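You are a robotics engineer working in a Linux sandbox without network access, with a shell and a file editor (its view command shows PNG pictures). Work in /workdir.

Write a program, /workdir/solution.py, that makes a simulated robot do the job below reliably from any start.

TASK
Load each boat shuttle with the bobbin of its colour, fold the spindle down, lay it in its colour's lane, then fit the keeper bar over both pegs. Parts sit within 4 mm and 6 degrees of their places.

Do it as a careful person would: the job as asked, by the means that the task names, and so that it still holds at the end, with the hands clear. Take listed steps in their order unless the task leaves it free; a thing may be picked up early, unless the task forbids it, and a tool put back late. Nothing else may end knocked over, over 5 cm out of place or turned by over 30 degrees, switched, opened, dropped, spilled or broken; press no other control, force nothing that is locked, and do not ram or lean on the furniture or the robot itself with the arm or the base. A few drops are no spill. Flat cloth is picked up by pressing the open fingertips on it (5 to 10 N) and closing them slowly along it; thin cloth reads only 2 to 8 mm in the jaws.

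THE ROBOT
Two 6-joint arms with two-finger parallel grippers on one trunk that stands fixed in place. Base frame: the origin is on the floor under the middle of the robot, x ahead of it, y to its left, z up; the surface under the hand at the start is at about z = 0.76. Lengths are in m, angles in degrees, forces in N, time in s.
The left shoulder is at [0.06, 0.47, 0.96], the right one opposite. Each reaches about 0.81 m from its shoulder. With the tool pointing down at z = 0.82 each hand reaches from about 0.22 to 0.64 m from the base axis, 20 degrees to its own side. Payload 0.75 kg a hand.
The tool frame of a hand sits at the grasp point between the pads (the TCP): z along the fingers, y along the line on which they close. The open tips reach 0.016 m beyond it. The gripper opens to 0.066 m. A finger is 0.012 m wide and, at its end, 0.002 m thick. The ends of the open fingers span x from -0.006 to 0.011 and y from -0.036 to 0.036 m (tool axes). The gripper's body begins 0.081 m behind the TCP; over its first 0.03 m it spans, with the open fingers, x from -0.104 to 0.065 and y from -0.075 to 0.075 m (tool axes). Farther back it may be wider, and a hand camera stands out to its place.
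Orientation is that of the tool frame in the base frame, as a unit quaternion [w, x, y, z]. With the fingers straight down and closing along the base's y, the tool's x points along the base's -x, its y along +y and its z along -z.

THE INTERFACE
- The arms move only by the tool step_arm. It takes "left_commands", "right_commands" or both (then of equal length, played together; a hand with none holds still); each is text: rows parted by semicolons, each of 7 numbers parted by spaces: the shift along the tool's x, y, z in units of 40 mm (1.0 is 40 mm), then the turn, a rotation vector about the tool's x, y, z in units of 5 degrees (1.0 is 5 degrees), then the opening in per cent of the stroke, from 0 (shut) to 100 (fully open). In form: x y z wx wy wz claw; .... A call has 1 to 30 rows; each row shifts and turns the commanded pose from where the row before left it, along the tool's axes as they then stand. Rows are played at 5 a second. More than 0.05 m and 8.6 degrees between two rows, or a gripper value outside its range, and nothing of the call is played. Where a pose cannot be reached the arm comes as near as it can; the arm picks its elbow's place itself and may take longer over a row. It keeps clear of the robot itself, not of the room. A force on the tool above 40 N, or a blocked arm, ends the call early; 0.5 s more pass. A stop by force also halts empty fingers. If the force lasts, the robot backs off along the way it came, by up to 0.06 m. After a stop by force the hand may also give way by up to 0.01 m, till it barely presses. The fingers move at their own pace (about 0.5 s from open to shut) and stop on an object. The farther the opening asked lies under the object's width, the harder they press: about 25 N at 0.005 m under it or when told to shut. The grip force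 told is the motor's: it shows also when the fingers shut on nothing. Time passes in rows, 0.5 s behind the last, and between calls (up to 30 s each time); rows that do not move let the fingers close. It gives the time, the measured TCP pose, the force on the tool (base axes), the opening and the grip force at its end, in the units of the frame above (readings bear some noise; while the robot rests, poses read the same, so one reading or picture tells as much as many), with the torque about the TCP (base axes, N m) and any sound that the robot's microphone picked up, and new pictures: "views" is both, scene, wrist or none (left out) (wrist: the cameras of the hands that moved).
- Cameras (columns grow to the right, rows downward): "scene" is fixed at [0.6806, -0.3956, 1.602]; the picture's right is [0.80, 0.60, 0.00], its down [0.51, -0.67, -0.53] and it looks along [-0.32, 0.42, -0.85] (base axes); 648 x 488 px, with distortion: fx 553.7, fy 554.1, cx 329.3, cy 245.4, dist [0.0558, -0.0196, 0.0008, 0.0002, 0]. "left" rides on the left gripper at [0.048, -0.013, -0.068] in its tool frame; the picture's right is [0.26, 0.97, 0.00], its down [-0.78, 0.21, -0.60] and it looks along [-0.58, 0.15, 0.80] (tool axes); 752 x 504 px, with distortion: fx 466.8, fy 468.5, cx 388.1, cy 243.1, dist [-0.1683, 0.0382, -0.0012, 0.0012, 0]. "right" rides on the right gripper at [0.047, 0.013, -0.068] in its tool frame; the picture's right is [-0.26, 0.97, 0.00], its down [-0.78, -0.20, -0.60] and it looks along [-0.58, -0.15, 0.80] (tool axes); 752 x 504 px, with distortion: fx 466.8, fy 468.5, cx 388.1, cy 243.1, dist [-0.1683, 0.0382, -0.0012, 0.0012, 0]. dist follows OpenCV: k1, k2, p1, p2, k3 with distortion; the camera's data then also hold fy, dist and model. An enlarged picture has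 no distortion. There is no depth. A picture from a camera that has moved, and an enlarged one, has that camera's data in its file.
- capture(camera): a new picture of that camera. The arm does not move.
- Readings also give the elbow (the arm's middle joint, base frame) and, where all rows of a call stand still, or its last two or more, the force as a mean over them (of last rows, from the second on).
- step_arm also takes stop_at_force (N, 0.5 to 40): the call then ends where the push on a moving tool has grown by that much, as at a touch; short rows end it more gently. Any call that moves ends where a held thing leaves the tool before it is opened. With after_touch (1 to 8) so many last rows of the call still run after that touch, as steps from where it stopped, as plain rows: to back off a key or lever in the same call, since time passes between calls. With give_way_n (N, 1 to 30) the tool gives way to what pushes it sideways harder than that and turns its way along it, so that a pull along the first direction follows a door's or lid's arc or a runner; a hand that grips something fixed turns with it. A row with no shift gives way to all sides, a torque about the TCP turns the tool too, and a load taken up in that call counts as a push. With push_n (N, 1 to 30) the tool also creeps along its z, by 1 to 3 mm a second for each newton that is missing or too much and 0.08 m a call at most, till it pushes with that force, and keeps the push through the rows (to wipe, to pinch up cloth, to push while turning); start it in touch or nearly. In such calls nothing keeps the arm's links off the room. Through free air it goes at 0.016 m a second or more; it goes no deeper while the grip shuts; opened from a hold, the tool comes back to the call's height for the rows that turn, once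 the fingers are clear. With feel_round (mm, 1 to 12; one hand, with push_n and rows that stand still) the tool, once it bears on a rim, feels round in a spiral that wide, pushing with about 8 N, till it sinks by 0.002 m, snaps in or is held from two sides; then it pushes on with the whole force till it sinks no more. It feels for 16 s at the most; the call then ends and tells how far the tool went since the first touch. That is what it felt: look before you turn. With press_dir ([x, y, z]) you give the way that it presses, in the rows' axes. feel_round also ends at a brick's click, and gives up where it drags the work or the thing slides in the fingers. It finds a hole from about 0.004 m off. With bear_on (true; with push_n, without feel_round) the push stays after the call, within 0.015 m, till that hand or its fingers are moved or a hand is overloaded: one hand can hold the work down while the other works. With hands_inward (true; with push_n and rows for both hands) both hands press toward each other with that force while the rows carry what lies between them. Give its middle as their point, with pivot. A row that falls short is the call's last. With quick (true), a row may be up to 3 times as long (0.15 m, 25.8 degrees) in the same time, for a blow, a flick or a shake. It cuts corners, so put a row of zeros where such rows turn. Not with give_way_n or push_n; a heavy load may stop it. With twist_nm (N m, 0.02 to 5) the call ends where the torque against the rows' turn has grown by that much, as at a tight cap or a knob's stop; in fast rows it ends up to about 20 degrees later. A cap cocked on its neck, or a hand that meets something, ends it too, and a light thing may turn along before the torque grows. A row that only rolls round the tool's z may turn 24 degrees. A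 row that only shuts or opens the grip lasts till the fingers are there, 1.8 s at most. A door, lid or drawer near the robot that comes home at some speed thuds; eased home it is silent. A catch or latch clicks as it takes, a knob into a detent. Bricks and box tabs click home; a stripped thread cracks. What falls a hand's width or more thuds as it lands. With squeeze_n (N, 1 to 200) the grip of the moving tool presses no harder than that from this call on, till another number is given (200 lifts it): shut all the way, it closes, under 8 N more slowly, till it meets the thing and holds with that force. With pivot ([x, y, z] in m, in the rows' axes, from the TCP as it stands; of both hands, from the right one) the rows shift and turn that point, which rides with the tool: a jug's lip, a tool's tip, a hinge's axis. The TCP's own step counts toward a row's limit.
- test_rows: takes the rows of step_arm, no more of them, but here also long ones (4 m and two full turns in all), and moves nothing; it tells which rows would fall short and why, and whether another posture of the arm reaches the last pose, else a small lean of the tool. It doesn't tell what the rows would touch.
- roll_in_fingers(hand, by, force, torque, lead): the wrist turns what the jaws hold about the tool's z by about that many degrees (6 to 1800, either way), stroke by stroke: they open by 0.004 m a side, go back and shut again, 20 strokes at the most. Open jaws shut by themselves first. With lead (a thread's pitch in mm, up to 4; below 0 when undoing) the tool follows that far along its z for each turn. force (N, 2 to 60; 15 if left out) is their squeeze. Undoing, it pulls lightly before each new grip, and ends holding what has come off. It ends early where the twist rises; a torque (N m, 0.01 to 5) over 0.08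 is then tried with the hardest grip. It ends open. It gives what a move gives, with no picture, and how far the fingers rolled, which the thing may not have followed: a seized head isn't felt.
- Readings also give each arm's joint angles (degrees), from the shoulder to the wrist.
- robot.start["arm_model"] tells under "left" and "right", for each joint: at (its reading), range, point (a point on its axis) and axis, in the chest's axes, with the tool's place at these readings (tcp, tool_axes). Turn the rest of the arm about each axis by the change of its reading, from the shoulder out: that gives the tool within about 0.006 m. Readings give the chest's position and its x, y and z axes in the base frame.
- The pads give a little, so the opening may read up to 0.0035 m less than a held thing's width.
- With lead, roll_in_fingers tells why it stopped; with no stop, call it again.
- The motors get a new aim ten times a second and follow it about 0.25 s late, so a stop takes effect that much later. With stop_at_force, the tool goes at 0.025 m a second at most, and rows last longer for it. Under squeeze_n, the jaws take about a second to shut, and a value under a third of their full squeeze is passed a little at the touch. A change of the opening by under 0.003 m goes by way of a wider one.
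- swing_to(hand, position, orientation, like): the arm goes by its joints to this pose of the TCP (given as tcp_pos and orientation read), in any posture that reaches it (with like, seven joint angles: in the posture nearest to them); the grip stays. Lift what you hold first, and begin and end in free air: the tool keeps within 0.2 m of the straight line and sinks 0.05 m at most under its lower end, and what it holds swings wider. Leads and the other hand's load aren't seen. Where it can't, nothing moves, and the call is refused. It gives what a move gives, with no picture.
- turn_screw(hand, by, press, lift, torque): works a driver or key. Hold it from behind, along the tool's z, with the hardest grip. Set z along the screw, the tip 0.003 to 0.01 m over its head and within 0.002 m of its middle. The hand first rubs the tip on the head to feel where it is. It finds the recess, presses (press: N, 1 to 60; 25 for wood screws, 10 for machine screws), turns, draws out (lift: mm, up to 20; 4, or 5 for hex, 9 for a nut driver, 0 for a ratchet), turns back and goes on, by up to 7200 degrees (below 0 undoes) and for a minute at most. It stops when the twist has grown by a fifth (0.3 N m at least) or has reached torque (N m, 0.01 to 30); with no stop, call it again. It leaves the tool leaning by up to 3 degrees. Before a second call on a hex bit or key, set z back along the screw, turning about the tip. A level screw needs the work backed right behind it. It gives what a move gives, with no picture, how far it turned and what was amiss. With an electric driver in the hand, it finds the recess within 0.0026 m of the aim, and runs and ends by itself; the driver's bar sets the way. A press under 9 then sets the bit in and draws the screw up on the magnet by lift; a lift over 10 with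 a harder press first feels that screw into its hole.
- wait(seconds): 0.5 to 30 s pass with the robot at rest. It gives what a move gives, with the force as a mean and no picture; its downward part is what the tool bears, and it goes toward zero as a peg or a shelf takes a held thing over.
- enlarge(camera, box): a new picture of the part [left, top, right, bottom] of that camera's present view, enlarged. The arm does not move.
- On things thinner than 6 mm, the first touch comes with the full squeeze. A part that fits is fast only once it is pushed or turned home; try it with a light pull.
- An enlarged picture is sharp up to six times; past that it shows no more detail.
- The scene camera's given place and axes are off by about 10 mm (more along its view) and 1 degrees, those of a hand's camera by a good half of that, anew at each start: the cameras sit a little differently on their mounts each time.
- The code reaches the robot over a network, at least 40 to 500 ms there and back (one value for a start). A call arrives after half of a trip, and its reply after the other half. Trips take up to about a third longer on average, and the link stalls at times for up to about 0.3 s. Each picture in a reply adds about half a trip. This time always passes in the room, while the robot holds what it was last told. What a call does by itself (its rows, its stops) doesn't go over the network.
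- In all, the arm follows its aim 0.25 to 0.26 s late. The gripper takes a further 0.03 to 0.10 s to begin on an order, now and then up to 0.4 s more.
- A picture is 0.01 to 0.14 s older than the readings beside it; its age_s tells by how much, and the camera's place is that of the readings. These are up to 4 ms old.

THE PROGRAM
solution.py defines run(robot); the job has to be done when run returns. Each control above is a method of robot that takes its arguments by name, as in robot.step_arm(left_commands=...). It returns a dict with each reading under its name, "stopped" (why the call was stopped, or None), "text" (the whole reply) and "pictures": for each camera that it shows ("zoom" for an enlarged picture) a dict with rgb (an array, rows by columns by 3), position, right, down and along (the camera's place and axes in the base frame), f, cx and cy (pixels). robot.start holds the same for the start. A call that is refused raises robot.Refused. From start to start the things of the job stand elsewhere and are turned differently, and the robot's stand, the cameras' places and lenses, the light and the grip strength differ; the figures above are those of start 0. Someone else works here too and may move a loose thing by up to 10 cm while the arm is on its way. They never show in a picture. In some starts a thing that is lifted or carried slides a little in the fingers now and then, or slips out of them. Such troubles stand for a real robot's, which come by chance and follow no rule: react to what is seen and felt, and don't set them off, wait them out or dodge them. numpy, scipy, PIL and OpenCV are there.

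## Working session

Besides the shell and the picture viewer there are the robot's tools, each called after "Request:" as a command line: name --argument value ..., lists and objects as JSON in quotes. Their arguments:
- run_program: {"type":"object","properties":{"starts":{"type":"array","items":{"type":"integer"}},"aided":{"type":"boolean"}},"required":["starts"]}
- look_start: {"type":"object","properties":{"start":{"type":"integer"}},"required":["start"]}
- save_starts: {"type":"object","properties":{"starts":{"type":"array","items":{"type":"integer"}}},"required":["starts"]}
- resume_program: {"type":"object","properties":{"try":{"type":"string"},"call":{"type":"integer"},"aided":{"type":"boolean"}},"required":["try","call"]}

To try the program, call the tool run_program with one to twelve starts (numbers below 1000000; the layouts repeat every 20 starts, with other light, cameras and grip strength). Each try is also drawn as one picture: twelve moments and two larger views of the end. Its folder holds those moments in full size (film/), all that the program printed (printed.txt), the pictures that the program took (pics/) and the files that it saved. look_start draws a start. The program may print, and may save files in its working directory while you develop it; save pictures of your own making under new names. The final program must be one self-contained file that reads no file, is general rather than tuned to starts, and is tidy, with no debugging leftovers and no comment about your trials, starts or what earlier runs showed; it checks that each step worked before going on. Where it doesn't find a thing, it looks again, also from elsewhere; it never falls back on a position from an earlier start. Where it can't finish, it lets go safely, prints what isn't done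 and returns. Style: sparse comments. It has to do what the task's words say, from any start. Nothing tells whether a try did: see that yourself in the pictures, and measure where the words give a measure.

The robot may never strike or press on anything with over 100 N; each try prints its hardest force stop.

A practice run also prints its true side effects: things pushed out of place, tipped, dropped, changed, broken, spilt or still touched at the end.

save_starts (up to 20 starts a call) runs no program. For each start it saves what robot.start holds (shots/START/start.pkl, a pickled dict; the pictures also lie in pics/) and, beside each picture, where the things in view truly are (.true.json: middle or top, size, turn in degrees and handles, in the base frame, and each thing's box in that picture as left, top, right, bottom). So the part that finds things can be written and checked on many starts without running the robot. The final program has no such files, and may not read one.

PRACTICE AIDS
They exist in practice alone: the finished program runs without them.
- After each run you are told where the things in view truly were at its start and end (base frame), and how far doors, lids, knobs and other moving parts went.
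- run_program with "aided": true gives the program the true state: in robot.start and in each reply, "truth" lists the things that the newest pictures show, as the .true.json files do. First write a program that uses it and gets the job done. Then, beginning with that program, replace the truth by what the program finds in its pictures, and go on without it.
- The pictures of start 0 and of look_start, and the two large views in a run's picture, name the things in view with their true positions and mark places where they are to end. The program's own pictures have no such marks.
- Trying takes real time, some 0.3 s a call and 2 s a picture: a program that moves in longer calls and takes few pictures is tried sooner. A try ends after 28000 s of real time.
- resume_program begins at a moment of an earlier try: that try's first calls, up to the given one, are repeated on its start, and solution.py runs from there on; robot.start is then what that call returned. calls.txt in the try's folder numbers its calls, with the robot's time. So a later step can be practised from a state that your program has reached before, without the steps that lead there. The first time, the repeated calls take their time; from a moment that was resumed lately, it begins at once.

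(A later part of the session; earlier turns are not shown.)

```bash
cd /workdir && cat dev/p1*.py dev/p2*.py dev/p3*.py
```

```text
"""Loads three boat shuttles, lays them in their lanes and fits the keeper bar.

One Kalman filter holds the calibration of arms and cameras and the pose of every
part. It is fed by fitting the parts' edges to the pictures.
"""
import itertools
from collections import Counter
from contextlib import suppress

import cv2
import numpy as np
from scipy.linalg import block_diag
from scipy.ndimage import gaussian_filter1d
from scipy.spatial.transform import Rotation

MM = 1e-3
DEG = np.pi / 180
TABLE = 0.76
TRIES = 6
X, Y, Z = np.eye(3)
DICE = np.random.default_rng(0)


class Setback(Exception):
    """A step did not work."""


# ---------------------------------------------------------------- geometry

def turn(vector):
    return cv2.Rodrigues(np.asarray(vector, float))[0]


def turn_vector(rotation):
    return Rotation.from_matrix(rotation).as_rotvec()


def frame(position=(0, 0, 0), rotation=np.eye(3)):
    pose = np.eye(4)
    pose[:3, :3], pose[:3, 3] = rotation, position
    return pose


def shift(x=0.0, y=0.0, z=0.0):
    return frame(np.array([x, y, z]) * MM)


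def spin(vector):
    return frame(rotation=turn(vector))


def twists(sixes):
    """Poses reached by screw motions, each given as shift and turn."""
    shifts, turns = sixes[:, :3], sixes[:, 3:]
    angles = length(turns)[:, None] + 1e-4
    swept = np.cross(turns, shifts)
    poses = np.tile(np.eye(4), (len(sixes), 1, 1))
    poses[:, :3, :3] = Rotation.from_rotvec(turns).as_matrix()
    poses[:, :3, 3] = (shifts + swept * (1 - np.cos(angles)) / angles ** 2
                       + np.cross(turns, swept) * (angles - np.sin(angles)) / angles ** 3)
    return poses


def twist(six):
    return twists(six[None])[0]


def untwist(pose):
    turns = turn_vector(pose[:3, :3])
    swept = np.cross(turns, pose[:3, 3])
    return np.r_[pose[:3, 3] - swept / 2 + np.cross(turns, swept) / 12, turns]


def inverse(pose):
    return frame(-pose[:3, :3].T @ pose[:3, 3], pose[:3, :3].T)


def adjoint(pose):
    rotation = pose[:3, :3]
    return np.block([[rotation, np.cross(pose[:3, 3], rotation.T).T], [np.zeros((3, 3)), rotation]])


def carry(pose, points):
    return np.asarray(points) @ pose[:3, :3].T + pose[:3, 3]


def gap(goal, pose):
    """Shift and turn, in the base axes, that lead from pose to goal."""
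    return np.r_[goal[:3, 3] - pose[:3, 3], turn_vector(goal[:3, :3] @ pose[:3, :3].T)]


def raised(pose, height):
    return shift(z=height) @ pose


def length(vectors):
    return np.linalg.norm(vectors, axis=-1)


def unit(vectors):
    return vectors / (length(vectors)[..., None] + 1e-12)


def heading(vector):
    return np.arctan2(vector[1], vector[0])


def pointing(azimuth, tilt=0.0):
    """Tool axes for fingers that point down and lean by tilt towards the azimuth."""
    return spin(Z * azimuth) @ spin(-Y * tilt) @ spin(Y * np.pi)


def doubt(shifts, turns):
    """Covariance of a pose from its spreads in mm and degrees."""
    return np.diag(np.r_[np.ones(3) * shifts * MM, np.ones(3) * turns * DEG] ** 2)


def ramp(values, zero, one):
    return np.clip((values - zero) / (one - zero), 0, 1)


# ---------------------------------------------------------------- convex solids of eight corners

FACES = [(0, 1, 2), (4, 5, 6), (0, 1, 4), (2, 3, 6), (0, 2, 4), (1, 3, 5)]


def wedge(low, high):
    """Solid between two level rectangles, each (x0, x1, y0, y1, z) in mm."""
    return np.array([(end[i], end[2 + j], end[4]) for i in (0, 1) for j in (0, 1) for end in (low, high)]) * MM


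def block(x0, x1, y0, y1, z0, z1):
    return wedge((x0, x1, y0, y1, z0), (x0, x1, y0, y1, z1))


def taper(x0, half0, x1, half1, height):
    return np.array([(x, side * half, z) for x, half in ((x0, half0), (x1, half1)) for side in (-1, 1) for z in (0, height)]) * MM


def post(x, radius, z0, z1):
    return block(x - radius, x + radius, -radius, radius, z0, z1)


def planes(solids):
    a, b, c = np.moveaxis(solids[:, FACES], 2, 0)
    normals = unit(np.cross(b - a, c - a))
    normals *= np.sign(np.sum((a - solids.mean(1, keepdims=True)) * normals, -1, keepdims=True))
    return normals, np.sum(normals * a, -1)


def skin(solids, step=9 * MM):
    """Points all over the surfaces of the solids."""
    points = []
    for solid in solids:
        marks = [np.linspace(0, 1, int(length(solid[k] - solid[0]) / step) + 2) for k in (4, 2, 1)]
        grid = np.array(list(itertools.product(*marks)))
        grid = grid[((grid == 0) | (grid == 1)).any(1)]
        shares = [np.where(corner, grid, 1 - grid).prod(1) for corner in itertools.product((0, 1), repeat=3)]
        points.append(np.transpose(shares) @ solid)
    return np.concatenate(points)


def room(points, solids):
    """Least distance of the points from the solids; below zero if one is inside."""
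    normals, offsets = planes(solids)
    heights = (points @ normals.reshape(-1, 3).T - offsets.ravel()).reshape(len(points), len(solids), 6)
    return heights.max(2).min(initial=1.0)


def hidden(eye, points, solids):
    normals, offsets = planes(solids)
    rays = points - eye
    rates = (rays @ normals.reshape(-1, 3).T).reshape(len(points), len(solids), 6) + 1e-12
    meets = (offsets - normals @ eye) / rates
    enters = np.where(rates < 0, meets, 0).max(2)
    leaves = np.minimum(np.where(rates > 0, meets, 1).min(2), 1 - MM / length(rays)[:, None])
    return (enters < leaves).any(1)


# ---------------------------------------------------------------- the filter

class Belief:
    """Joint covariance of all estimated frames."""

    def __init__(self):
        self.nodes = []
        self.covariance = np.zeros((0, 0))

    def enrol(self, node, spread):
        self.nodes.append(node)
        self.covariance = block_diag(self.covariance, spread)
        return slice(len(self.covariance) - 6, len(self.covariance))

    def relation(self, node, origin):
        """Pose of node seen from origin, and its change (in node's axes) with the state."""
        if origin is None:
            return node.pose, adjoint(inverse(node.pose)) @ node.sway()
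        return inverse(origin.pose) @ node.pose, adjoint(inverse(node.pose)) @ (node.sway() - origin.sway())

    def spread(self, node, origin):
        change = self.relation(node, origin)[1]
        return change @ self.covariance @ change.T

    def surprise(self, node, origin, seen, weight):
        expected, change = self.relation(node, origin)
        rows, miss = weight @ change, weight @ untwist(inverse(expected) @ seen)
        return miss @ np.linalg.solve(rows @ self.covariance @ rows.T + np.eye(6), miss)

    def observe(self, node, origin, seen, weight):
        """Iterated update with a measured pose; weight is the root of its information."""
        total = np.zeros(len(self.covariance))
        for _ in range(3):
            expected, change = self.relation(node, origin)
            rows, miss = weight @ change, weight @ untwist(inverse(expected) @ seen)
            gain = np.linalg.solve(rows @ self.covariance @ rows.T + np.eye(6), rows @ self.covariance).T
            step = gain @ (miss + rows @ total) - total
            total += step
            for other in self.nodes:
                other.correct(step[other.slot])
        kept = np.eye(len(total)) - gain @ rows
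        self.covariance = kept @ self.covariance @ kept.T + gain @ gain.T + np.diag((0.04 * total) ** 2)


class Node:
    """A frame whose place on its parent is estimated."""

    def __init__(self, belief, spread, parent=None, local=np.eye(4)):
        self.belief, self.parent, self.local = belief, parent, local
        self.slot = belief.enrol(self, spread)

    @property
    def pose(self):
        return self.local if self.parent is None else self.parent.pose @ self.local

    def sway(self):
        """Twist of this frame, in the base axes, per unit of each state."""
        change = np.zeros((6, len(self.belief.covariance))) if self.parent is None else self.parent.sway()
        change[:, self.slot] += self.own_sway()
        return change

    def own_sway(self):
        return adjoint(self.pose)

    def correct(self, error):
        self.local = self.local @ twist(error)

    def loosen(self, spread):
        self.belief.covariance[self.slot, self.slot] += spread

    def reset(self, parent, local, spread):
        self.parent, self.local = parent, local
        self.belief.covariance[self.slot] = self.belief.covariance[:, self.slot] = 0
        self.loosen(spread)

    def attach(self, parent, spread):
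        """From now on the frame rides on parent."""
        mapping = np.eye(len(self.belief.covariance))
        self.local, mapping[self.slot] = self.belief.relation(self, parent)
        self.belief.covariance = mapping @ self.belief.covariance @ mapping.T
        self.parent = parent
        self.loosen(spread)

    def rides_on(self, node):
        return self is node or self.parent is not None and self.parent.rides_on(node)


# ---------------------------------------------------------------- the parts, in mm from the bottom centre

COLOURS = ("yellow", "teal", "purple")
HALF_TURNS = (np.eye(4), spin(Z * np.pi))
CONTRASTS = {"teal": (-1, .5, .5), "purple": (.4, -1, .6), "yellow": (.3, .7, -1),
             "dark": (-.33, -.34, -.33), "white": (.1, .1, .8), "any": (0, 0, 0)}


def ring(x, z, radius, count=24):
    angles = np.arange(count) * 2 * np.pi / count
    normals = np.c_[np.cos(angles), np.sin(angles), np.zeros(count)]
    return np.array([x, 0, z]) + radius * normals, normals, np.cross(Z, normals)


def border(centre, half_x, half_y, step=5, corner=2):
    points, normals = [], []
    for normal, distance, half in ((X, half_x, half_y), (-X, half_x, half_y), (Y, half_y, half_x), (-Y, half_y, half_x)):
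        count = max(1, round(2 * (half - corner) / step))
        places = ((np.arange(count) + 0.5) / count * 2 - 1) * (half - corner)
        points.append(centre + normal * distance + np.outer(places, np.cross(Z, normal)))
        normals.append(np.tile(normal, (count, 1)))
    normals = np.concatenate(normals)
    return np.concatenate(points), normals, np.cross(Z, normals)


def flanks(x, radius, z0, z1, count, eye):
    """Outline of an upright rod as seen from the eye."""
    towards = (eye - X * x) * (1, 1, 0)
    share = min(radius / length(towards), 0.99)
    sides = [side * np.cross(Z, unit(towards)) * np.sqrt(1 - share ** 2) + unit(towards) * share for side in (1, -1)]
    normals = np.repeat(sides, count, 0)
    heights = np.tile(np.linspace(z0, z1, count), 2)
    return X * x + np.outer(heights, Z) + radius * normals, normals, np.tile(Z, (2 * count, 1))


def facing(edge, eye):
    return np.sum(unit(eye - edge[0]) * edge[1], 1)


def lattice(xs, ys, zs):
    return np.array(list(itertools.product(xs, ys, zs)), float)


def pinch(x, depth, azimuth, tilt):
    """Grasp whose fingertips reach down to the given height on the part's middle line."""
    return shift(x, 0, depth + 6 * abs(np.sin(tilt * DEG))) @ pointing(azimuth * DEG, tilt * DEG) @ shift(z=-16)


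class Part(Node):
    """edges(eye) yields (edge, what is stronger inside it, which of its points show);
    probes() yields (points, tint, weight), where a weight below zero asks for another tint;
    grasps() yields (penalty, tool pose); play is the covariance of a move that goes unnoticed."""
    rests = ((np.eye(4), 0),)
    flips = (np.eye(4),)
    round = False
    free_play = doubt((6, 6, 2), (2, 1, 4))

    def __init__(self, belief, colour=None):
        super().__init__(belief, doubt(0, 0))
        self.colour, self.placed, self.missed = colour, False, False
        self.name = f"{colour or ''} {type(self).__name__.lower()}".strip()
        self.skin = skin(self.solids)
        self.play = self.free_play
        self.edge_count = sum(np.broadcast_to(shown, len(edge[0])).sum() for edge, _, shown in self.edges(np.array([99, 200, 600])))

    @property
    def found(self):
        return self.placed and getattr(self.parent, "found", True)

    def lookalikes(self):
        """Moves that change the picture too little for the tints to tell."""
        return []

    def without_spin(self, pose, like):
        """A round part has no turn about its axis, so that is taken from like."""
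        if not self.round:
            return pose
        least = Rotation.align_vectors([pose[:3, 2]], [like[:3, 2]])[0].as_matrix()
        return frame(pose[:3, 3], least @ like[:3, :3])


class Shuttle(Part):
    solids = np.array([block(-61, 51, 14.5, 18, 0, 26), block(-61, 51, -18, -14.5, 0, 26), block(-70, -61, -18, 18, 0, 26),
                       block(51, 70, -18, 18, 0, 26), taper(70, 18, 95, 5, 26), taper(-95, 5, -70, 18, 26)])
    rests = ((np.eye(4), 0), (np.eye(4), 15))
    flips = HALF_TURNS
    hinge = shift(-52, 0, 16)
    width, opening = 36, 48

    def grasps(self):
        for x, tilt, azimuth in itertools.product((0, -26, 26), (0, -10, 10, -20, 20, -28), (0, 180)):
            yield abs(tilt) / 3 + abs(x) / 8, pinch(x, 11, azimuth, tilt)

    def edges(self, eye):
        for x in (-74, 74):
            yield ring(x, 26.4, 8.1), self.colour, True
        yield border((-5.05, 0, 26), 55.25, 14), "dark", True
        xs = np.r_[np.arange(2, 55, 6), 66, 75, 83, 91]
        widths = np.r_[np.full(9, 17.9), 17.5, 15.05, 11.3, 6]
        slopes = np.r_[np.zeros(9), .16, .37, .56, .72]
        for end, side in itertools.product((1, -1), repeat=2):
            normals = unit(np.c_[end * slopes, np.full(len(xs), side), 0 * xs])
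            edge = np.c_[end * xs, side * widths, np.full(len(xs), 26)], normals, np.cross(Z, normals)
            yield edge, "any", facing(edge, eye) < -0.03

    def probes(self):
        for x in (-74, 74):
            yield np.r_[ring(x, 26, 2, 2)[0], ring(x, 26, 5.5, 6)[0]], self.colour, 1
            yield ring(x, 26, 11, 8)[0], self.colour, -0.7
        yield np.r_[lattice((-88, -63, 57, 88), (0,), (26,)), lattice((-45, -15, 15, 45), (-16, 16), (26,))], "wood", 0.7


class Spindle(Part):
    """Its frame lies in the hinge, with z along the rod."""
    solids = np.array([post(0, 2, 10, 98)])
    free_play = doubt(0.05, (0.05, 12, 0.05))
    tip, collar = 98, 12

    @property
    def angle(self):
        """Degrees from upright; 90 is folded down."""
        return turn_vector(self.local[:3, :3])[1] / DEG

    def seats(self):
        return [shift(z=self.collar) @ spin(Z * azimuth * DEG) for azimuth in range(0, 360, 20)]

    def set_angle(self, angle, spread):
        self.reset(self.parent, Shuttle.hinge @ spin(Y * angle * DEG), doubt(0.05, (0.05, spread, 0.05)))

    def lookalikes(self):
        return [spin(Y * (angle - self.angle) * DEG) for angle in np.arange(0, 91, 2.5)]

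    def edges(self, eye):
        yield flanks(0, 1.95, 18, 92, 24, eye), "any", True

    def probes(self):
        return []


class Bobbin(Part):
    solids = np.array([post(0, 10, 0, 84)])
    rests = ((np.eye(4), 10), (spin(Y * np.pi / 2), 10.5), (spin(Y * np.pi / 2), 25))
    round = True
    free_play = doubt(4, (4, 4, 0))
    reversal = shift(z=84) @ spin(Y * np.pi)
    width, opening = 20, 44

    def grasps(self):
        """Near either end, with the fingers slanting towards the other."""
        for tilt, azimuth, short in itertools.product((20, 30, 40, 50, 60, 70), range(0, 360, 20), (4, 10)):
            grasp = shift(z=62) @ pointing(azimuth * DEG, tilt * DEG) @ shift(z=-short)
            for end in (np.eye(4), self.reversal):
                yield (tilt - 20) / 4 + short - 4, end @ grasp

    def edges(self, eye):
        yield flanks(0, 10.2, 8, 76, 18, eye), self.colour, True
        for end, outwards in ((0, -1), (84, 1)):
            slant = unit(eye - Z * end)[2] * outwards
            rim, neck = ring(0, end - 0.15 * outwards, 10.3, 32), ring(0, end - 3.65 * outwards, 10.2, 32)
            front = facing(rim, eye)
            if slant > 0.15:
                yield rim, "white", front < -0.1
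                yield neck, "not " + self.colour, front > 0.15
            else:
                yield neck, self.colour, front > 0.15
            if slant > 0.6:
                yield ring(0, end - 1.55 * outwards, 2.9, 12), "dark", True

    def probes(self):
        yield lattice((7,), (-6.5, 0, 6.5), (10, 25, 42, 59, 72)), self.colour, 1
        yield lattice((0,), (-14, 14), (10, 25, 42, 59, 74)), self.colour, -0.8
        yield np.r_[lattice((-5, 5), (-5, 5), (84,)), lattice((11,), (-3, 3), (-3,))], self.colour, -1
        yield lattice((-5, 5), (-5, 5), (84,)), "white", 0.8


class Rack(Part):
    lanes = {"purple": -56, "yellow": 0, "teal": 56}
    pegs = (-97, 97)
    free_play = doubt((6, 6, 0.5), (0.3, 0.3, 3))
    floor, top, shoulder, pin = 10, 17, 39, 59
    solids = np.array([block(-110, 110, -104, 104, 0, 16.5)]
                      + [post(x, *size) for x in pegs for size in ((8, 17, 39), (4, 39, 59))])

    def lane_seats(self, colour):
        return [shift(self.lanes[colour], 0, self.floor) @ spin(Z * np.pi / 2) @ half for half in HALF_TURNS]

    def bar_seats(self):
        return [shift(z=self.shoulder) @ half for half in HALF_TURNS]

    def edges(self, eye):
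        for colour, x in self.lanes.items():
            for y in (-100.5, 100.5):
                yield border((x, y, 17.3), 18, 2.5), colour, True
            rim = border((x, 0, 17), 19, 96.2, 8, 4)
            yield rim, "dark", facing(rim, eye) < -0.2
            felt, normals, tangents = border((x, 0, 10.3), 15.9, 93.1, 8, 5)
            covered = np.sum((eye - felt) * normals, 1) * 6.7 / max(eye[2] - 10.3, 1) - 3.1
            yield (felt - normals * np.maximum(covered, 0)[:, None], normals, tangents), colour, True
        outline = border((0, 0, 17), 110, 104, 8, 7)
        yield outline, "any", facing(outline, eye) < -0.03
        for x in self.pegs:
            yield flanks(x, 7.9, 20, 36, 4, eye), "any", True
            yield flanks(x, 3.9, 44, 55, 4, eye), "any", True

    def probes(self):
        for colour, x in self.lanes.items():
            yield lattice((x - 9, x + 9), (-85, -40, 0, 40, 85), (12,)), colour, 1
            yield lattice((x - 13, x + 13), (-100.5, 100.5), (17,)), colour, 1
            yield np.r_[lattice((x - 23, x + 23), (-80, 80), (17,)), lattice((x,), (-108, 108), (17,))], colour, -1
        yield lattice((-104, -82, -28, 28, 82, 104), (-97, -45, 45, 97), (17,)), "wood", 0.7


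class Bar(Part):
    solids = np.array([block(-110, 110, -10, 10, 0, 14)])
    rests = ((np.eye(4), 0), (np.eye(4), 36))
    width, opening = 20, 40

    def grasps(self):
        for x, tilt, azimuth in itertools.product((0, -25, 25, -50, 50), (0, -10, 10, -20, 20, -28), (0, 180)):
            yield abs(tilt) / 3 + abs(x) / 3, pinch(x, 3, azimuth, tilt)

    def lookalikes(self):
        return [shift(x) for x in (-6, -3, 3, 6)]

    def edges(self, eye):
        for x in Rack.pegs:
            yield ring(x, 14, 4.9, 16), "any", not isinstance(self.parent, Rack)
        top, bottom = border((0, 0, 13.8), 110, 10, 5, 4), border((0, 0, 0.2), 110, 10, 14, 4)
        yield top, "any", True
        yield bottom, "any", facing(bottom, eye) > 0.15

    def probes(self):
        yield np.r_[lattice(range(-84, 85, 28), (-6, 6), (14,)), lattice((-106, 106), (-4, 4), (14,))], "brown", 1
        yield np.r_[lattice(range(-96, 97, 32), (-19, 19), (7,)), lattice((-119, 119), (-4, 4), (7,))], "brown", -1


# ---------------------------------------------------------------- pictures

TINTS = ("teal", "purple", "yellow", "wood", "brown", "white")


def camera_pose(picture):
    axes = np.transpose([picture["right"], picture["down"], picture["along"]])
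    return frame(picture["position"], Rotation.from_matrix(axes).as_matrix())


def tint_maps(rgb):
    """How well each pixel has each of the TINTS, from -1 to 1."""
    hue, saturation, value = cv2.split(cv2.cvtColor(cv2.GaussianBlur(rgb, (0, 0), 0.8), cv2.COLOR_RGB2HSV))
    lit = ramp(value, 0.04, 0.1)

    def tint(hues, saturations):
        return np.interp(hue, hues, (0, 1, 1, 0)) * np.interp(saturation, saturations, (0, 1, 1, 0)) * lit

    maps = (tint((155, 167, 192, 205), (.14, .26, 1, 2)),
            tint((275, 292, 330, 345), (.12, .22, 1, 2)),
            tint((37, 43, 60, 70), (.36, .5, 1, 2)),
            tint((24, 30, 50, 60), (.05, .13, .55, .7)) * ramp(value, .15, .3),
            tint((5, 14, 28, 33), (.18, .3, 1, 2)),
            ramp(saturation, .25, .15) * ramp(value, .35, .5))
    return np.array([cv2.GaussianBlur(2 * m - 1, (0, 0), 1) for m in maps], np.float32)


class View:
    """A picture. Poses are given in its camera's frame."""

    def __init__(self, picture, camera, arm_solids):
        self.rgb = picture["rgb"].astype(np.float32) / 255
        self.camera = camera
        self.focal = np.array([picture["f"], picture.get("fy", picture["f"])])
        self.centre = np.array([picture["cx"], picture["cy"]])
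        self.distortion = picture.get("dist", np.zeros(5))
        self.size = np.array(self.rgb.shape[1::-1])
        self.tints = tint_maps(self.rgb)
        pixels = lattice(range(0, self.size[0], 12), range(0, self.size[1], 12), (0,))[:, :2]
        rays = carry(camera.pose, self.rays(pixels) * 3)
        covered = hidden(camera.pose[:3, 3], rays, arm_solids).reshape(-1, -(-self.size[1] // 12)).T
        self.tints *= 1 - cv2.resize(covered.astype(np.float32), self.size)

    def project(self, points):
        k1, k2, p1, p2, _ = self.distortion
        x, y = (np.clip(points[..., k] / np.maximum(points[..., 2], MM), -1.5, 1.5) for k in (0, 1))
        r = x * x + y * y
        gain = 1 + r * (k1 + r * k2)
        return np.stack([x * gain + 2 * p1 * x * y + p2 * (r + 2 * x * x),
                         y * gain + 2 * p2 * x * y + p1 * (r + 2 * y * y)], -1) * self.focal + self.centre

    def rays(self, pixels):
        rays = np.c_[(pixels - self.centre) / self.focal, np.ones(len(pixels))]
        for _ in range(6):
            rays[:, :2] += (pixels - self.project(rays)) / self.focal
        return rays

    def shows(self, points):
        pixels = self.project(points)
        return (points[:, 2] > 20 * MM) & (pixels > 4).all(1) & (pixels < self.size - 5).all(1)

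    def likeness(self, part, poses):
        """How well the tints in the picture agree with the part at each pose, up to 1."""
        groups = list(part.probes())
        if not groups:
            return np.ones(len(poses))
        points = np.concatenate([g[0] for g in groups]) * MM
        tints = np.concatenate([[TINTS.index(g[1])] * len(g[0]) for g in groups])
        weights = np.concatenate([[g[2]] * len(g[0]) for g in groups])
        axes, origins = poses[:, :3, :3], poses[:, :3, 3]
        if part.round:
            side = unit(np.cross(origins, axes[:, :, 2]))
            axes = np.stack([np.cross(side, axes[:, :, 2]), side, axes[:, :, 2]], 2)
        pixels = np.rint(self.project(points @ axes.transpose(0, 2, 1) + origins[:, None])).astype(int)
        inside = np.clip(pixels, 0, self.size - 1)
        values = self.tints[tints, inside[..., 1], inside[..., 0]] * (inside == pixels).all(2)
        return values @ weights / np.abs(weights).sum()

    def sift(self, part, poses, spread, count):
        """The likeliest few distinct poses, after climbing from the best of those given."""
        poses = poses[np.argsort(-self.likeness(part, poses))[:60]]
        for scale in (1, 0.6, 0.35, 0.2):
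            steps = DICE.multivariate_normal(np.zeros(6), spread * scale ** 2, (len(poses), 40))
            steps[:, 0] = 0
            trials = poses[:, None] @ twists(steps.reshape(-1, 6)).reshape(len(poses), -1, 4, 4)
            scores = self.likeness(part, trials.reshape(-1, 4, 4)).reshape(len(poses), -1)
            poses = trials[np.arange(len(poses)), scores.argmax(1)]
        chosen = []
        for pose in poses[np.argsort(-scores.max(1))]:
            if all(length(pose[:3, 3] - other[:3, 3]) > 6 * MM for other in chosen):
                chosen.append(pose)
        return chosen[:count]

    def scatter(self, part, count=12000):
        """Resting poses that put some probe of the part on some pixel of that probe's tint."""
        groups = [g for g in part.probes() if g[2] == 1]
        eye, poses = self.camera.pose[:3, 3], [np.zeros((0, 4, 4))]
        for (points, tint, _), (rest, height) in itertools.product(groups, part.rests):
            pixels = np.argwhere(self.tints[TINTS.index(tint)] > 0)[:, ::-1]
            if len(pixels):
                share = count * 3 // (len(groups) * len(part.rests))
                rays = self.rays(DICE.choice(pixels, share)) @ self.camera.pose[:3, :3].T
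                trials = twists(np.outer(DICE.uniform(-np.pi, np.pi, share), np.r_[0, 0, 0, Z])) @ rest
                offsets = np.einsum("nij,nj->ni", trials[:, :3, :3], DICE.choice(points, share) * MM)
                depths = (TABLE + height * MM + offsets[:, 2] - eye[2]) / np.minimum(rays[:, 2], -1e-6)
                trials[:, :3, 3] = eye + rays * depths[:, None] - offsets
                poses.append(trials[(np.abs(trials[:, :2, 3] - (0.48, 0.1)) < (0.24, 0.62)).all(1)])
        return inverse(self.camera.pose) @ np.concatenate(poses)

    def outline(self, part, pose, solids):
        """Points, normals, tangents and contrasts of the part's edges that show."""
        rows = []
        for edge, contrast, shown in part.edges(inverse(pose)[:3, 3] / MM):
            weights = np.array(CONTRASTS[contrast.split()[-1]]) * (-1 if " " in contrast else 1)
            rows.append(np.c_[edge[0] * MM, edge[1], edge[2], np.tile(weights, (len(edge[0]), 1))][
                np.broadcast_to(shown, len(edge[0]))])
        rows = np.concatenate(rows)
        points = carry(pose, rows[:, :3])
        return np.split(rows[self.shows(points) & ~hidden(np.zeros(3), points, solids)], 4, 1)

    def trace(self, pose, outline, reach):
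        """Looks across each edge point for the real edge: its place, its normal and whether it is there."""
        points, normals, tangents, contrasts = outline
        pixels = self.project(carry(pose, points))
        along = unit(self.project(carry(pose, points + 1e-4 * tangents)) - pixels)
        across = along[:, ::-1] * (1, -1)
        across *= np.sign(np.sum((self.project(carry(pose, points + 1e-4 * normals)) - pixels) * across, 1))[:, None]
        steps = np.arange(-reach - 3, reach + 3.01, 0.5)
        grid = (pixels[:, None, None] + steps[:, None, None] * across[:, None, None]
                + np.arange(-2, 3)[:, None] * along[:, None, None]).astype(np.float32)
        samples = cv2.remap(self.rgb, grid.reshape(len(points), -1, 2), None, cv2.INTER_CUBIC,
                            borderMode=cv2.BORDER_REPLICATE)
        slopes = -2 * gaussian_filter1d(samples.reshape(*grid.shape[:3], 3).mean(2), 1.6, axis=1, order=1)
        strength = np.where(contrasts.any(1)[:, None], np.sum(slopes * contrasts[:, None], 2), 0.58 * length(slopes))
        peaks = (strength >= np.roll(strength, 1, 1)) & (strength > np.roll(strength, -1, 1)) & (np.abs(steps) <= reach)
        best = np.where(peaks, strength * np.exp(-0.8 * (steps / reach) ** 2), -1).argmax(1).clip(1, len(steps) - 2)
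        before, peak, after = (strength[np.arange(len(points)), best + k] for k in (-1, 0, 1))
        offsets = steps[best] + 0.25 * (before - after) / np.minimum(before - 2 * peak + after, -1e-9)
        return pixels + offsets[:, None] * across, across, peaks[np.arange(len(points)), best] & (peak > 0.01)

    def fit(self, part, guess, spread, solids, span=4):
        """Pulls the part's edges onto those in the picture, from up to span mm away."""
        error, prior = np.zeros(6), np.linalg.inv(spread)
        scale = self.focal[0] * MM / max(length(guess[:3, 3]), 0.08)
        for distance in [d for d in (18, 15, 12, 10, 8, 6.5, 5, 4, 3, 2, 1.2, 0.7, 0.7) if d <= span]:
            reach = max(distance * scale, min(4, 1.4 + 0.85 * distance))
            pose = guess @ twist(error)
            outline = self.outline(part, pose, solids)
            points = outline[0]
            if len(points) < 16:
                return Sighting(pose)
            pixels, across, there = self.trace(pose, outline, reach)
            for _ in range(3):
                pose = guess @ twist(error)
                misses = np.sum((pixels - self.project(carry(pose, points + 1e-5 * np.r_[[0 * X], np.eye(3)][:, None])))
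                                * across, 2)
                pulls = (misses[0] - misses[1:]).T / 1e-5
                change = np.c_[pulls, np.cross(points, pulls)]
                weights = there / (1 + (misses[0] / (0.25 * reach)) ** 2) / (0.25 * reach) ** 2 * min(1, 40 / len(points))
                information = change.T @ (change * weights[:, None])
                error += np.linalg.solve(information + prior, change.T @ (weights * misses[0]) - prior @ error)
        hits = there & (np.abs(misses[0]) < 0.35 * reach)
        return Sighting(guess @ twist(error), information, hits.sum(), len(hits))


class Sighting:
    """A fitted pose, with how many of the part's edge points were met."""

    def __init__(self, pose, information=np.zeros((6, 6)), hits=0, points=0):
        self.pose, self.hits, self.points = pose, hits, points
        self.share, self.score = hits / max(points, 1), hits - points / 2
        floor = doubt(0.12, 0.06) + block_diag(np.outer(*[inverse(pose)[:3, 3] * 0.002] * 2), np.zeros((3, 3)))
        values, vectors = np.linalg.eigh(np.linalg.solve(np.eye(6) + information @ floor, information))
        self.weight = np.sqrt(np.maximum(values, 0))[:, None] * vectors.T
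```

```bash
cd /workdir && cat dev/p4*.py dev/p5*.py dev/p6*.py
```

```text
# ---------------------------------------------------------------- arms

JOINTS = [0, 1, 3, 4, 5, 6]
OPEN = 66


class Linkage(Node):
    """An arm's six joints. Its state is their zero offsets."""
    play = np.diag((np.array([1, 1, 1, 3, 3, 3]) * DEG) ** 2)

    def __init__(self, belief, model, chest):
        super().__init__(belief, self.play, Node(belief, doubt(9, 0.05)))
        self.zero = np.radians(model["at"])[JOINTS]
        self.limits = np.radians(model["range"])[JOINTS]
        self.axes = unit(np.array(model["axis"])[JOINTS])
        self.pivots = np.array(model["point"])[JOINTS] + chest
        self.end = frame(model["tcp"] + chest, Rotation.from_matrix(np.transpose(model["tool_axes"])).as_matrix())
        self.offsets, self.angles = np.zeros(6), self.zero
        self.correct(np.zeros(6))

    def chain(self, angles):
        """Tool pose, joint axes and joint places of the ideal arm."""
        pose, axes, pivots = np.eye(4), [], []
        for axis, pivot, angle in zip(self.axes, self.pivots, angles - self.zero):
            axes.append(pose[:3, :3] @ axis)
            pivots.append(carry(pose, pivot))
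            rotation = turn(axis * angle)
            pose = pose @ frame(pivot - rotation @ pivot, rotation)
        return pose @ self.end, np.array(axes), np.array(pivots)

    def jacobian(self, angles):
        pose, axes, pivots = self.chain(angles)
        return pose, np.r_[np.cross(axes, pose[:3, 3] - pivots).T, axes.T]

    def screws(self, angles):
        _, axes, pivots = self.chain(angles)
        return np.r_[np.cross(pivots, axes).T, axes.T]

    def own_sway(self):
        return adjoint(self.parent.pose) @ self.screws(self.angles + self.offsets)

    def correct(self, error):
        self.offsets = self.offsets + error
        self.local = self.chain(self.angles + self.offsets)[0]

    def read(self, angles, tool):
        """Takes the joint readings, refined by the finer reading of the tool's pose."""
        pose, jacobian = self.jacobian(angles)
        trust = np.r_[[1 / (0.07 * MM)] * 3, [1 / (0.05 * DEG)] * 3]
        rows = np.r_[jacobian * trust[:, None], np.eye(6) / (0.04 * DEG)]
        self.angles = angles + np.linalg.lstsq(rows, np.r_[gap(tool, pose) * trust, np.zeros(6)], rcond=None)[0]
        self.correct(np.zeros(6))

    def tool_at(self, angles):
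        return self.parent.pose @ self.chain(angles + self.offsets)[0]

    def solve(self, goal, angles):
        """Joint readings that put the real tool at the goal, or None."""
        goal, angles = inverse(self.parent.pose) @ goal, angles + self.offsets
        for _ in range(20):
            pose, jacobian = self.jacobian(angles)
            error = gap(goal, pose)
            if np.abs(error).max() < 1e-5:
                angles = (angles - self.offsets + np.pi) % (2 * np.pi) - np.pi
                return angles if self.slack(angles) > 0 else None
            step = np.linalg.solve(jacobian.T @ jacobian + 1e-5 * np.eye(6), jacobian.T @ error)
            angles = angles + step / max(1, np.abs(step).max() / 0.5)
        return None

    def slack(self, angles):
        """How far the posture is from joint limits, a straight elbow and a straight wrist."""
        return min((angles - self.limits[:, 0]).min() - 4 * DEG, (self.limits[:, 1] - angles).min() - 4 * DEG,
                   angles[2] - 24 * DEG, angles[4] - 14 * DEG)


class Lag:
    """How far each joint trails its aim: a rigid drift of the commanded pose, friction and sag."""

    def __init__(self, linkage):
        self.linkage = linkage
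        self.state = np.r_[np.zeros(6), .3, .65, .46, .2, .2, .3, 0, 0, -.2, 0, 0, 0] * DEG
        self.covariance = np.diag((np.repeat([0, 0.12, 0.25], 6) * DEG) ** 2)
        self.upset(0.5)

    def upset(self, degrees):
        screws = self.linkage.screws(self.linkage.angles) * degrees * DEG
        self.covariance[:6, :6] += screws @ screws.T

    def terms(self, angles, ways):
        return np.c_[np.linalg.inv(self.linkage.screws(angles)), np.diag(ways), np.eye(6)]

    def lead(self, angles, ways=np.zeros(6)):
        return self.terms(angles, ways) @ self.state

    def learn(self, aim, ways):
        self.covariance += np.diag((np.repeat([0, 0.04, 0.07], 6) * DEG) ** 2)
        self.upset(0.02)
        rows = self.terms(self.linkage.angles, ways)[ways != 0]
        misses = np.clip((aim - self.linkage.angles)[ways != 0] - rows @ self.state, -2 * DEG, 2 * DEG)
        noise = np.eye(len(rows)) * (0.15 * DEG) ** 2
        gain = np.linalg.solve(rows @ self.covariance @ rows.T + noise, rows @ self.covariance).T
        self.state += gain @ misses
        self.covariance -= gain @ rows @ self.covariance


def finger_solids(opening):
    y = opening / 2
    finger = np.array([wedge((-13, 15, y, y + 14, -14), (-6, 7, y, y + 2, 16)),
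                       wedge((-26, 27, y, y + 30, -62), (-13, 15, y, y + 14, -14)),
                       block(12, 32, y, y + 34, -62, -35)])
    return np.r_[finger, finger * (1, -1, 1)]


def link_solid(start, end, radius):
    axes = Rotation.align_vectors([end - start], [Z])[0].as_matrix()
    return carry(frame(start, axes), post(0, radius, 0, length(end - start) / MM))


class Arm:
    def __init__(self, robot, belief, side):
        self.robot, self.side, start = robot, side, robot.start
        self.linkage = Linkage(belief, start["arm_model"][side], np.array(start["chest position"]))
        self.tool = Node(belief, doubt(0, 0), self.linkage)
        self.read(start)
        mount = inverse(self.tool.pose) @ camera_pose(start["pictures"][side])
        self.camera = Node(belief, doubt(7, 0.7), self.tool, mount)
        y = mount[1, 3] / MM
        self.body = np.array([block(38, 72, y - 17, y + 17, -86, -52), block(-35, 65, -75, 75, -135, -81),
                              block(-104, -35, -40, 40, -170, -95), block(-45, 45, -45, 45, -245, -135)])
        self.home = self.aim = self.angles
        self.lag = Lag(self.linkage)
        self.claw = 100

    @property
    def angles(self):
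        return self.linkage.angles

    def read(self, reply):
        self.reply = reply
        axes = Rotation.from_quat(np.roll(reply[self.side + "_orientation"], -1)).as_matrix()
        self.linkage.read(np.radians(reply[self.side + "_joint angles"])[JOINTS], frame(reply[self.side + "_tcp_pos"], axes))
        self.tool.reset(self.linkage, np.eye(4), doubt(0.15, 0.04))
        self.opening = reply[self.side + "_grip_width"] / MM

    def distrust(self, boost):
        self.linkage.loosen(self.linkage.play * boost / 25)
        self.linkage.parent.loosen(doubt(2, 0) * boost)
        self.camera.loosen(doubt(1.5, 0.15) * boost)

    def solids(self, angles=None, opening=None):
        """Six solids for the fingers, four for the hand and two for the arm, in the base frame."""
        angles = self.angles if angles is None else angles
        tool, _, pivots = self.linkage.chain(angles + self.linkage.offsets)
        hand = carry(tool, np.r_[finger_solids(self.opening if opening is None else opening), self.body])
        links = [link_solid(pivots[2], pivots[4], 40), link_solid(pivots[1], pivots[2], 45)]
        return carry(self.linkage.parent.pose, np.r_[hand, links])

    def blinds(self):
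        """What the fingers hide from their own camera."""
        return np.r_[self.solids()[[0, 3]], self.solids(opening=self.opening + 9)[[1, 2, 4, 5]]]

    def line(self, goals, angles=None):
        """Postures along straight lines through the tool poses, or None."""
        path = [self.angles if angles is None else angles]
        for goal in goals:
            start = self.linkage.tool_at(path[-1])
            way = gap(goal, start)
            count = int(max(length(way[:3]) / (15 * MM), length(way[3:]) / (5 * DEG))) + 1
            for share in np.arange(1, count + 1) / count:
                pose = frame(start[:3, 3] + share * way[:3], turn(share * way[3:]) @ start[:3, :3])
                angles = self.linkage.solve(pose, path[-1])
                if angles is None or np.abs(angles - path[-1]).max() > 25 * DEG:
                    return None
                path.append(angles)
        return path

    def posture(self, goal):
        """Joint readings for the goal with the elbow up and the wrist bent down, or None."""
        wrist = carry(goal, (0, 0, -0.2)) - self.linkage.pivots[1]
        if length(wrist) > 0.62:
            return None
        seed = self.home + np.r_[(heading(wrist) - heading(self.linkage.end[:3, 3] - self.linkage.pivots[1]))
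                                 * np.sign(self.linkage.axes[0, 2]), np.zeros(5)]
        seed[5] += untwist(inverse(self.linkage.tool_at(seed)) @ goal)[5] * np.sign(self.linkage.axes[5] @ self.linkage.end[:3, 2])
        return self.linkage.solve(goal, seed)

    def paced(self, path, pace):
        """The path in rows of at most pace mm, with a gentle start and end."""
        poses = [self.linkage.chain(angles)[0] for angles in path]
        steps = [max(length(gap(b, a)[:3]) / (pace * MM), length(gap(b, a)[3:]) / (pace * 0.2 * DEG),
                     np.abs(qb - qa).max() / (pace * 0.2 * DEG))
                 for a, b, qa, qb in zip(poses, poses[1:], path, path[1:])]
        marks = np.r_[0, np.cumsum(steps)]
        speeds = np.ones(int(marks[-1] + 1.5))
        speeds[[0, -1]] = 0.5
        times = np.cumsum(speeds) / speeds.sum() * marks[-1]
        return np.transpose([np.interp(times, marks, joint) for joint in np.transpose(path)])

    def follow(self, path, pace=32, free=True):
        """Moves along the postures. Each joint is led by its lag, which is learnt in free air."""
        aims, last, ways = [], self.angles, np.zeros(6)
        for angles in self.paced(path, pace):
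            moving = np.abs(angles - last) > 0.05 * DEG
            ways, last = np.where(moving, np.sign(angles - last), ways), np.where(moving, angles, last)
            aims.append(angles + self.lag.lead(angles, ways))
        self.play(aims)
        if free and ways.any():
            self.lag.learn(self.aim, ways)

    def play(self, aims, views="none"):
        steps, last = [], self.aim
        for aim in aims:
            way = gap(self.linkage.chain(aim)[0], self.linkage.chain(last)[0])
            count = int(max(length(way[:3]) / (44 * MM), length(way[3:]) / (7.5 * DEG))) + 1
            steps += list(np.linspace(last, aim, count + 1)[1:])
            last = aim
        for first in range(0, len(steps), 30):
            batch = steps[first:first + 30]
            poses = [self.linkage.chain(angles)[0] for angles in [self.aim, *batch]]
            rows = [gap(inverse(a) @ b, np.eye(4)) / np.repeat([40 * MM, 5 * DEG], 3) for a, b in zip(poses, poses[1:])]
            text = ";".join(" ".join(f"{value:.5f}" for value in (*row, self.claw)) for row in rows)
            self.read(self.robot.step_arm(**{self.side + "_commands": text}, views=views))
            self.aim = batch[-1]
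            if self.reply["stopped"]:
                self.aim = self.angles + self.lag.lead(self.angles)
                self.lag.upset(1)
                raise Setback(f"the {self.side} arm stopped: {self.reply['stopped']}")

    def go(self, *goals, pace=20, free=True):
        path = self.line(goals)
        if path is None:
            raise Setback(f"the {self.side} arm cannot reach")
        self.follow(path, pace, free)

    def creep(self, goal, points, free=True):
        """A short move that takes the points to their places and leaves the jerky wrist joints at rest."""
        angles, used, weights = self.angles.copy(), [0, 1, 2, 5][:2 + len(points)], (1, 1, 0.2)
        for _ in range(3):
            _, axes, pivots = self.linkage.chain(angles + self.linkage.offsets)
            places = carry(self.linkage.tool_at(angles), points)
            change = np.cross(axes[used, None], places - pivots[used, None]) * weights
            wanted = (carry(goal, points) - places) * weights
            angles[used] += np.linalg.lstsq(change.reshape(len(used), -1).T, wanted.ravel(), rcond=None)[0]
        self.follow([self.angles, angles], 5, free)

    def miss(self, goal, points):
        """Offsets, in mm, of points that ride on the tool from where they would be at the goal."""
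        return (carry(self.tool.pose, points) - carry(goal, points)) / MM

    def settle(self, goal, tolerance, points=((0, 0, 0),), tries=5):
        """Nudges till the points are within tolerance (mm) across, and nearly so in height."""
        for _ in range(tries):
            misses = self.miss(goal, points)
            if length(gap(goal, self.tool.pose)[3:]) > 2.5 * DEG or length(misses).max() > 10:
                self.go(goal)
            elif length(misses[:, :2]).max() > tolerance or abs(misses[:, 2].mean()) > 1.3 * tolerance:
                self.creep(goal, points)
            else:
                return

    def open_to(self, opening):
        """The fingers go to this opening (mm) with the next move."""
        self.claw = np.clip(100 * opening / OPEN, 0, 100)

    def grip(self, opening):
        self.open_to(opening)
        self.play([self.aim] * 2)


# ---------------------------------------------------------------- what is where

class World:
    def __init__(self, robot):
        self.robot, self.belief = robot, Belief()
        self.arms = [Arm(robot, self.belief, side) for side in ("left", "right")]
        overview = robot.start["pictures"]["scene"]
        self.scene_camera = Node(self.belief, doubt((8, 8, 16), 1), local=camera_pose(overview))
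        self.overview = View(overview, self.scene_camera, self.arm_solids(self.scene_camera))
        self.rack, self.bar = Rack(self.belief), Bar(self.belief)
        self.shuttles, self.spindles, self.bobbins = (
            {colour: kind(self.belief, colour) for colour in COLOURS} for kind in (Shuttle, Spindle, Bobbin))
        self.loose = [self.rack, *self.shuttles.values(), *self.bobbins.values(), self.bar]
        self.parts = self.loose + list(self.spindles.values())
        self.fixtures = []

    def holder(self, part):
        return next((arm for arm in self.arms if part.rides_on(arm.tool)), None)

    def load_of(self, arm):
        return next((part for part in self.loose if part.parent is arm.tool), None)

    def solids_but(self, part):
        """Of all that is known and does not ride on the part."""
        solids = [carry(p.pose, p.solids) for p in self.parts if p.found and not p.rides_on(part)]
        return np.concatenate([np.zeros((0, 8, 3)), *solids, *self.fixtures])

    def arm_solids(self, camera):
        return np.concatenate([arm.blinds() if camera is arm.camera else arm.solids() for arm in self.arms])

    # ------------------------------------------------------------ changes of hold

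    def clamp(self, part, arm):
        """The pads centre the part and square it; it can still slide and turn between them."""
        local = inverse(arm.tool.pose) @ part.pose
        across = unit(np.cross(local[:3, 2], np.cross(Y, local[:3, 2]))) if part.round else local[:3, 1] * np.sign(local[1, 1])
        local = spin(np.cross(across, Y)) @ local
        local[1, 3] = 0
        to_part = adjoint(inverse(local))
        part.reset(arm.tool, local, to_part @ doubt((1.5, 0.3, 1.5), (0.5, 2.5, 0.5)) @ to_part.T)
        part.play = to_part @ doubt((4, 0.3, 4), (0.5, 7, 0.5)) @ to_part.T

    def leave(self, part, base=None):
        part.attach(base, part.free_play / 4)
        part.play = part.free_play

    def thread(self, bobbin, spindle):
        bobbin.play = doubt((0.5, 0.5, 3), (0.5, 0.5, 0))
        bobbin.reset(spindle, shift(z=spindle.collar), bobbin.play)

    def discover(self, part, pose):
        """Starts a part afresh: flat on the table, or loosely placed if other things lie under it."""
        rest, height = min(part.rests, key=lambda r: abs(abs(r[0][2, 2]) - abs(pose[2, 2])) + abs(TABLE + r[1] * MM - pose[2, 3]))
        along = pose[:3, 2] if abs(rest[2, 2]) < 0.5 else pose[:3, 0]
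        level = frame((*pose[:2, 3], TABLE + height * MM)) @ spin(Z * heading(along)) @ rest
        part.placed, part.play = True, part.free_play
        if part.round:
            part.reset(None, level, doubt((30, 30, 8), (3, 3, 0)) if rest[2, 2] > 0.5 else doubt((8, 30, 30), (20, 6, 0)))
        elif part is not self.rack and room(carry(level, part.skin) * (1, 1, 0) + Z * (TABLE + 8 * MM), self.solids_but(part)) < -4 * MM:
            part.reset(None, level, doubt((30, 30, 15), (10, 6, 20)))
        else:
            level[2, 3] = TABLE
            part.reset(None, level, doubt((30, 30, 1), (0.5, 0.5, 20)))
            part.play = doubt((6, 6, 0.5), (0.4, 0.4, 4))
        if isinstance(part, Shuttle) and not self.spindles[part.colour].placed:
            spindle = self.spindles[part.colour]
            spindle.placed, spindle.parent = True, part
            spindle.set_angle(0, 0.3)

    # ------------------------------------------------------------ taking pictures

    def glance(self, arm, *wanted, witnessed=()):
        arm.play([arm.aim], views="wrist")
        return self.study(arm.reply["pictures"][arm.side], arm.camera, wanted, witnessed)

    def scan(self, *wanted):
        return self.study(self.robot.capture(camera="scene")["pictures"]["scene"], self.scene_camera, wanted)

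    def zoom(self, points, *wanted):
        """Enlarges the scene picture round the points."""
        pixels = self.overview.project(carry(inverse(self.scene_camera.pose), points))
        size = self.overview.size
        half = size / 2 * np.clip(((np.ptp(pixels, axis=0) + 30) / size).max(), 1 / 6, 1)
        middle = np.clip((pixels.min(0) + pixels.max(0)) / 2, half, size - half)
        box = [int(value) for value in (*(middle - half), *(middle + half))]
        return self.study(self.robot.enlarge(camera="scene", box=box)["pictures"]["zoom"], self.scene_camera, wanted)

    def inspect(self, *parts):
        return self.zoom(np.concatenate([carry(part.pose, part.skin) for part in parts]), *parts)

    # ------------------------------------------------------------ reading them

    def study(self, picture, camera, wanted, witnessed=()):
        """Updates all parts in the picture, hunts for those wanted, and gives the sightings by part.
        Witnessed are the sightings that the scene camera has just had."""
        view, seen = View(picture, camera, self.arm_solids(camera)), {}
        parts = [part for part in self.parts if part in self.loose or part in wanted]
        for part in sorted(parts, key=lambda part: part not in wanted and part is not self.rack):
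            witness = witnessed[part] if part in witnessed and not self.holder(part) else None
            sighting = self.locate(view, part, part in wanted, witness is None)
            if sighting and self.accept(camera, part, sighting, part in wanted, witness):
                seen[part] = sighting
            if witness or part in seen:
                part.missed = False
        return seen

    def locate(self, view, part, wanted, may_be_gone):
        others = [carry(p.pose, p.solids) for p in self.parts if p.found and p is not part]
        solids = carry(inverse(view.camera.pose), np.concatenate(others + [self.arm_solids(view.camera)]))
        best = self.track(view, part, solids) if part.found else None
        if best is None and wanted and may_be_gone and part.parent is None and (part.missed or not part.found):
            best = self.hunt(view, part, solids)
        return best if best and best.hits >= (16 if wanted else 40) else None

    def accept(self, camera, part, sighting, wanted, witness):
        """A surprise means that the part has moved or, if the scene camera denies that, that the arm is ill calibrated."""
        for boost in (1, 4, 16):
            if self.belief.surprise(part, camera, sighting.pose, sighting.weight) < 30:
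                break
            if witness and sighting.share < 0.8 or not wanted and (sighting.hits < 60 or camera is not self.scene_camera):
                return False
            part.loosen(part.play * boost)
            if witness:
                self.belief.observe(part, self.scene_camera, witness.pose, witness.weight)
                next(arm for arm in self.arms if arm.camera is camera).distrust(boost)
        self.belief.observe(part, camera, sighting.pose, sighting.weight)
        return True

    def track(self, view, part, solids):
        """Looks near the expected place. A part that should show there and does not is marked as missed."""
        expected, spread = inverse(view.camera.pose) @ part.pose, self.belief.spread(part, view.camera)
        showing = len(view.outline(part, expected, solids)[0])
        if showing < 16:
            return None
        play, wide = spread + part.play / 2 + doubt(0.5, 0.2), 2 * spread + part.play
        best = self.best_fit(view, part, [(expected, 4)], play, solids)
        if best is None or best.share < 0.9:
            draws = expected @ twists(DICE.multivariate_normal(np.zeros(6), wide, 3000))
            guesses = [(part.without_spin(pose, expected), span) for pose in view.sift(part, draws, wide / 12, 2)
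                       for span in {4, max(4, np.sqrt(wide.diagonal()[:3].max()) * 1.2 / MM)}]
            other = self.best_fit(view, part, guesses + [(expected @ move, 4) for move in part.lookalikes()], play, solids)
            if best is None or other is not None and other.score > best.score + 4:
                best = other
        if best is None and showing > part.edge_count / 2:
            part.missed = True
        return best

    def hunt(self, view, part, solids):
        draws = view.scatter(part)
        guesses = view.sift(part, draws, doubt((4, 4, 2), 2), 5) if len(draws) else []
        span = 10 if part is self.rack else 4
        best = self.best_fit(view, part, [(guess @ flip, span) for guess in guesses for flip in part.flips], doubt(4, 2), solids, 0.35)
        if best is None or best.hits < 0.35 * part.edge_count:
            return None
        self.discover(part, view.camera.pose @ best.pose)
        expected = inverse(view.camera.pose) @ part.pose
        return view.fit(part, part.without_spin(best.pose, expected), doubt(4, 2), solids)

    def best_fit(self, view, part, guesses, spread, solids, likeness=0.05):
        sightings = [view.fit(part, guess, spread, solids, span) for guess, span in guesses]
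        sightings = [s for s in sightings if s.share > 0.6 and view.likeness(part, s.pose[None])[0] > likeness]
        return max(sightings, key=lambda sighting: sighting.score, default=None)


# ---------------------------------------------------------------- keeping clear

class Surroundings:
    """What an arm, with all that it holds, has to keep clear of. Distances are in mm."""

    def __init__(self, world, arm, spared=()):
        self.arm = arm
        parts = [p for p in world.parts if p.found and not any(p.rides_on(s) for s in (arm.tool, *spared))]
        others = [other.solids() for other in world.arms if other is not arm]
        self.solids = np.concatenate([carry(p.pose, p.solids) for p in parts] + others + world.fixtures)
        self.points = np.concatenate([carry(p.pose, p.skin) for p in parts] + [s.reshape(-1, 3) for s in others]
                                     + [skin(solids) for solids in world.fixtures])
        self.load = [carry(inverse(arm.tool.pose) @ p.pose, p.solids) for p in world.parts if p.rides_on(arm.tool)]

    def distances(self, solids):
        corners = solids.reshape(-1, 3)
        near = ((self.points > corners.min(0) - 0.04) & (self.points < corners.max(0) + 0.04)).all(1)
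        return min(room(self.points[near], solids), room(corners, self.solids), corners[:, 2].min() - TABLE) / MM

    def clearance(self, angles, opening=None):
        """For the fingers and for the rest of the arm."""
        solids = self.arm.solids(angles, opening)
        return self.distances(solids[:6]), min(self.distances(solids[6:]), (solids[6:, :, 2].min() - TABLE) / MM - 15)

    def least(self, angles):
        load = [self.distances(carry(self.arm.linkage.tool_at(angles), solids)) for solids in self.load]
        return min(*self.clearance(angles), *load)

    def route(self, goal):
        """The lowest clear way to the posture: up by the shoulder, across and down."""
        def tool(angles):
            return self.arm.linkage.tool_at(angles)

        def footprint(angles):
            return carry(tool(angles), lattice((-60, 60), (-20, 20), (0,)) * MM)[:, :2] / MM

        def needed(angles):
            """Only close to its ends may the way be as tight as they are."""
            return min(tight + 0.3 * max(0, length(footprint(angles) - marks).max() - 12) for marks, tight in ends)

        start = self.arm.angles
        ends = [(footprint(angles), self.least(angles) - 2) for angles in (start, goal)]
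        for margin, lift in itertools.product((20, 8), (0, 15, 30, 50, 75, 110, 150, 200, 260)):
            top = min(tool(start)[2, 3], tool(goal)[2, 3]) / MM + lift
            corners = [start, *(angles - max(0, top - tool(angles)[2, 3] / MM) / 8 * DEG * np.eye(6)[1] for angles in (start, goal)), goal]
            path = [start] + [angles for a, b in zip(corners, corners[1:])
                              for angles in np.linspace(a, b, int(np.abs(b - a).max() / (2 * DEG)) + 2)[1:]]
            if all(self.least(angles) >= min(margin, needed(angles)) for angles in DICE.permutation(path)):
                return path
        raise Setback(f"the {self.arm.side} arm finds no clear way")
```

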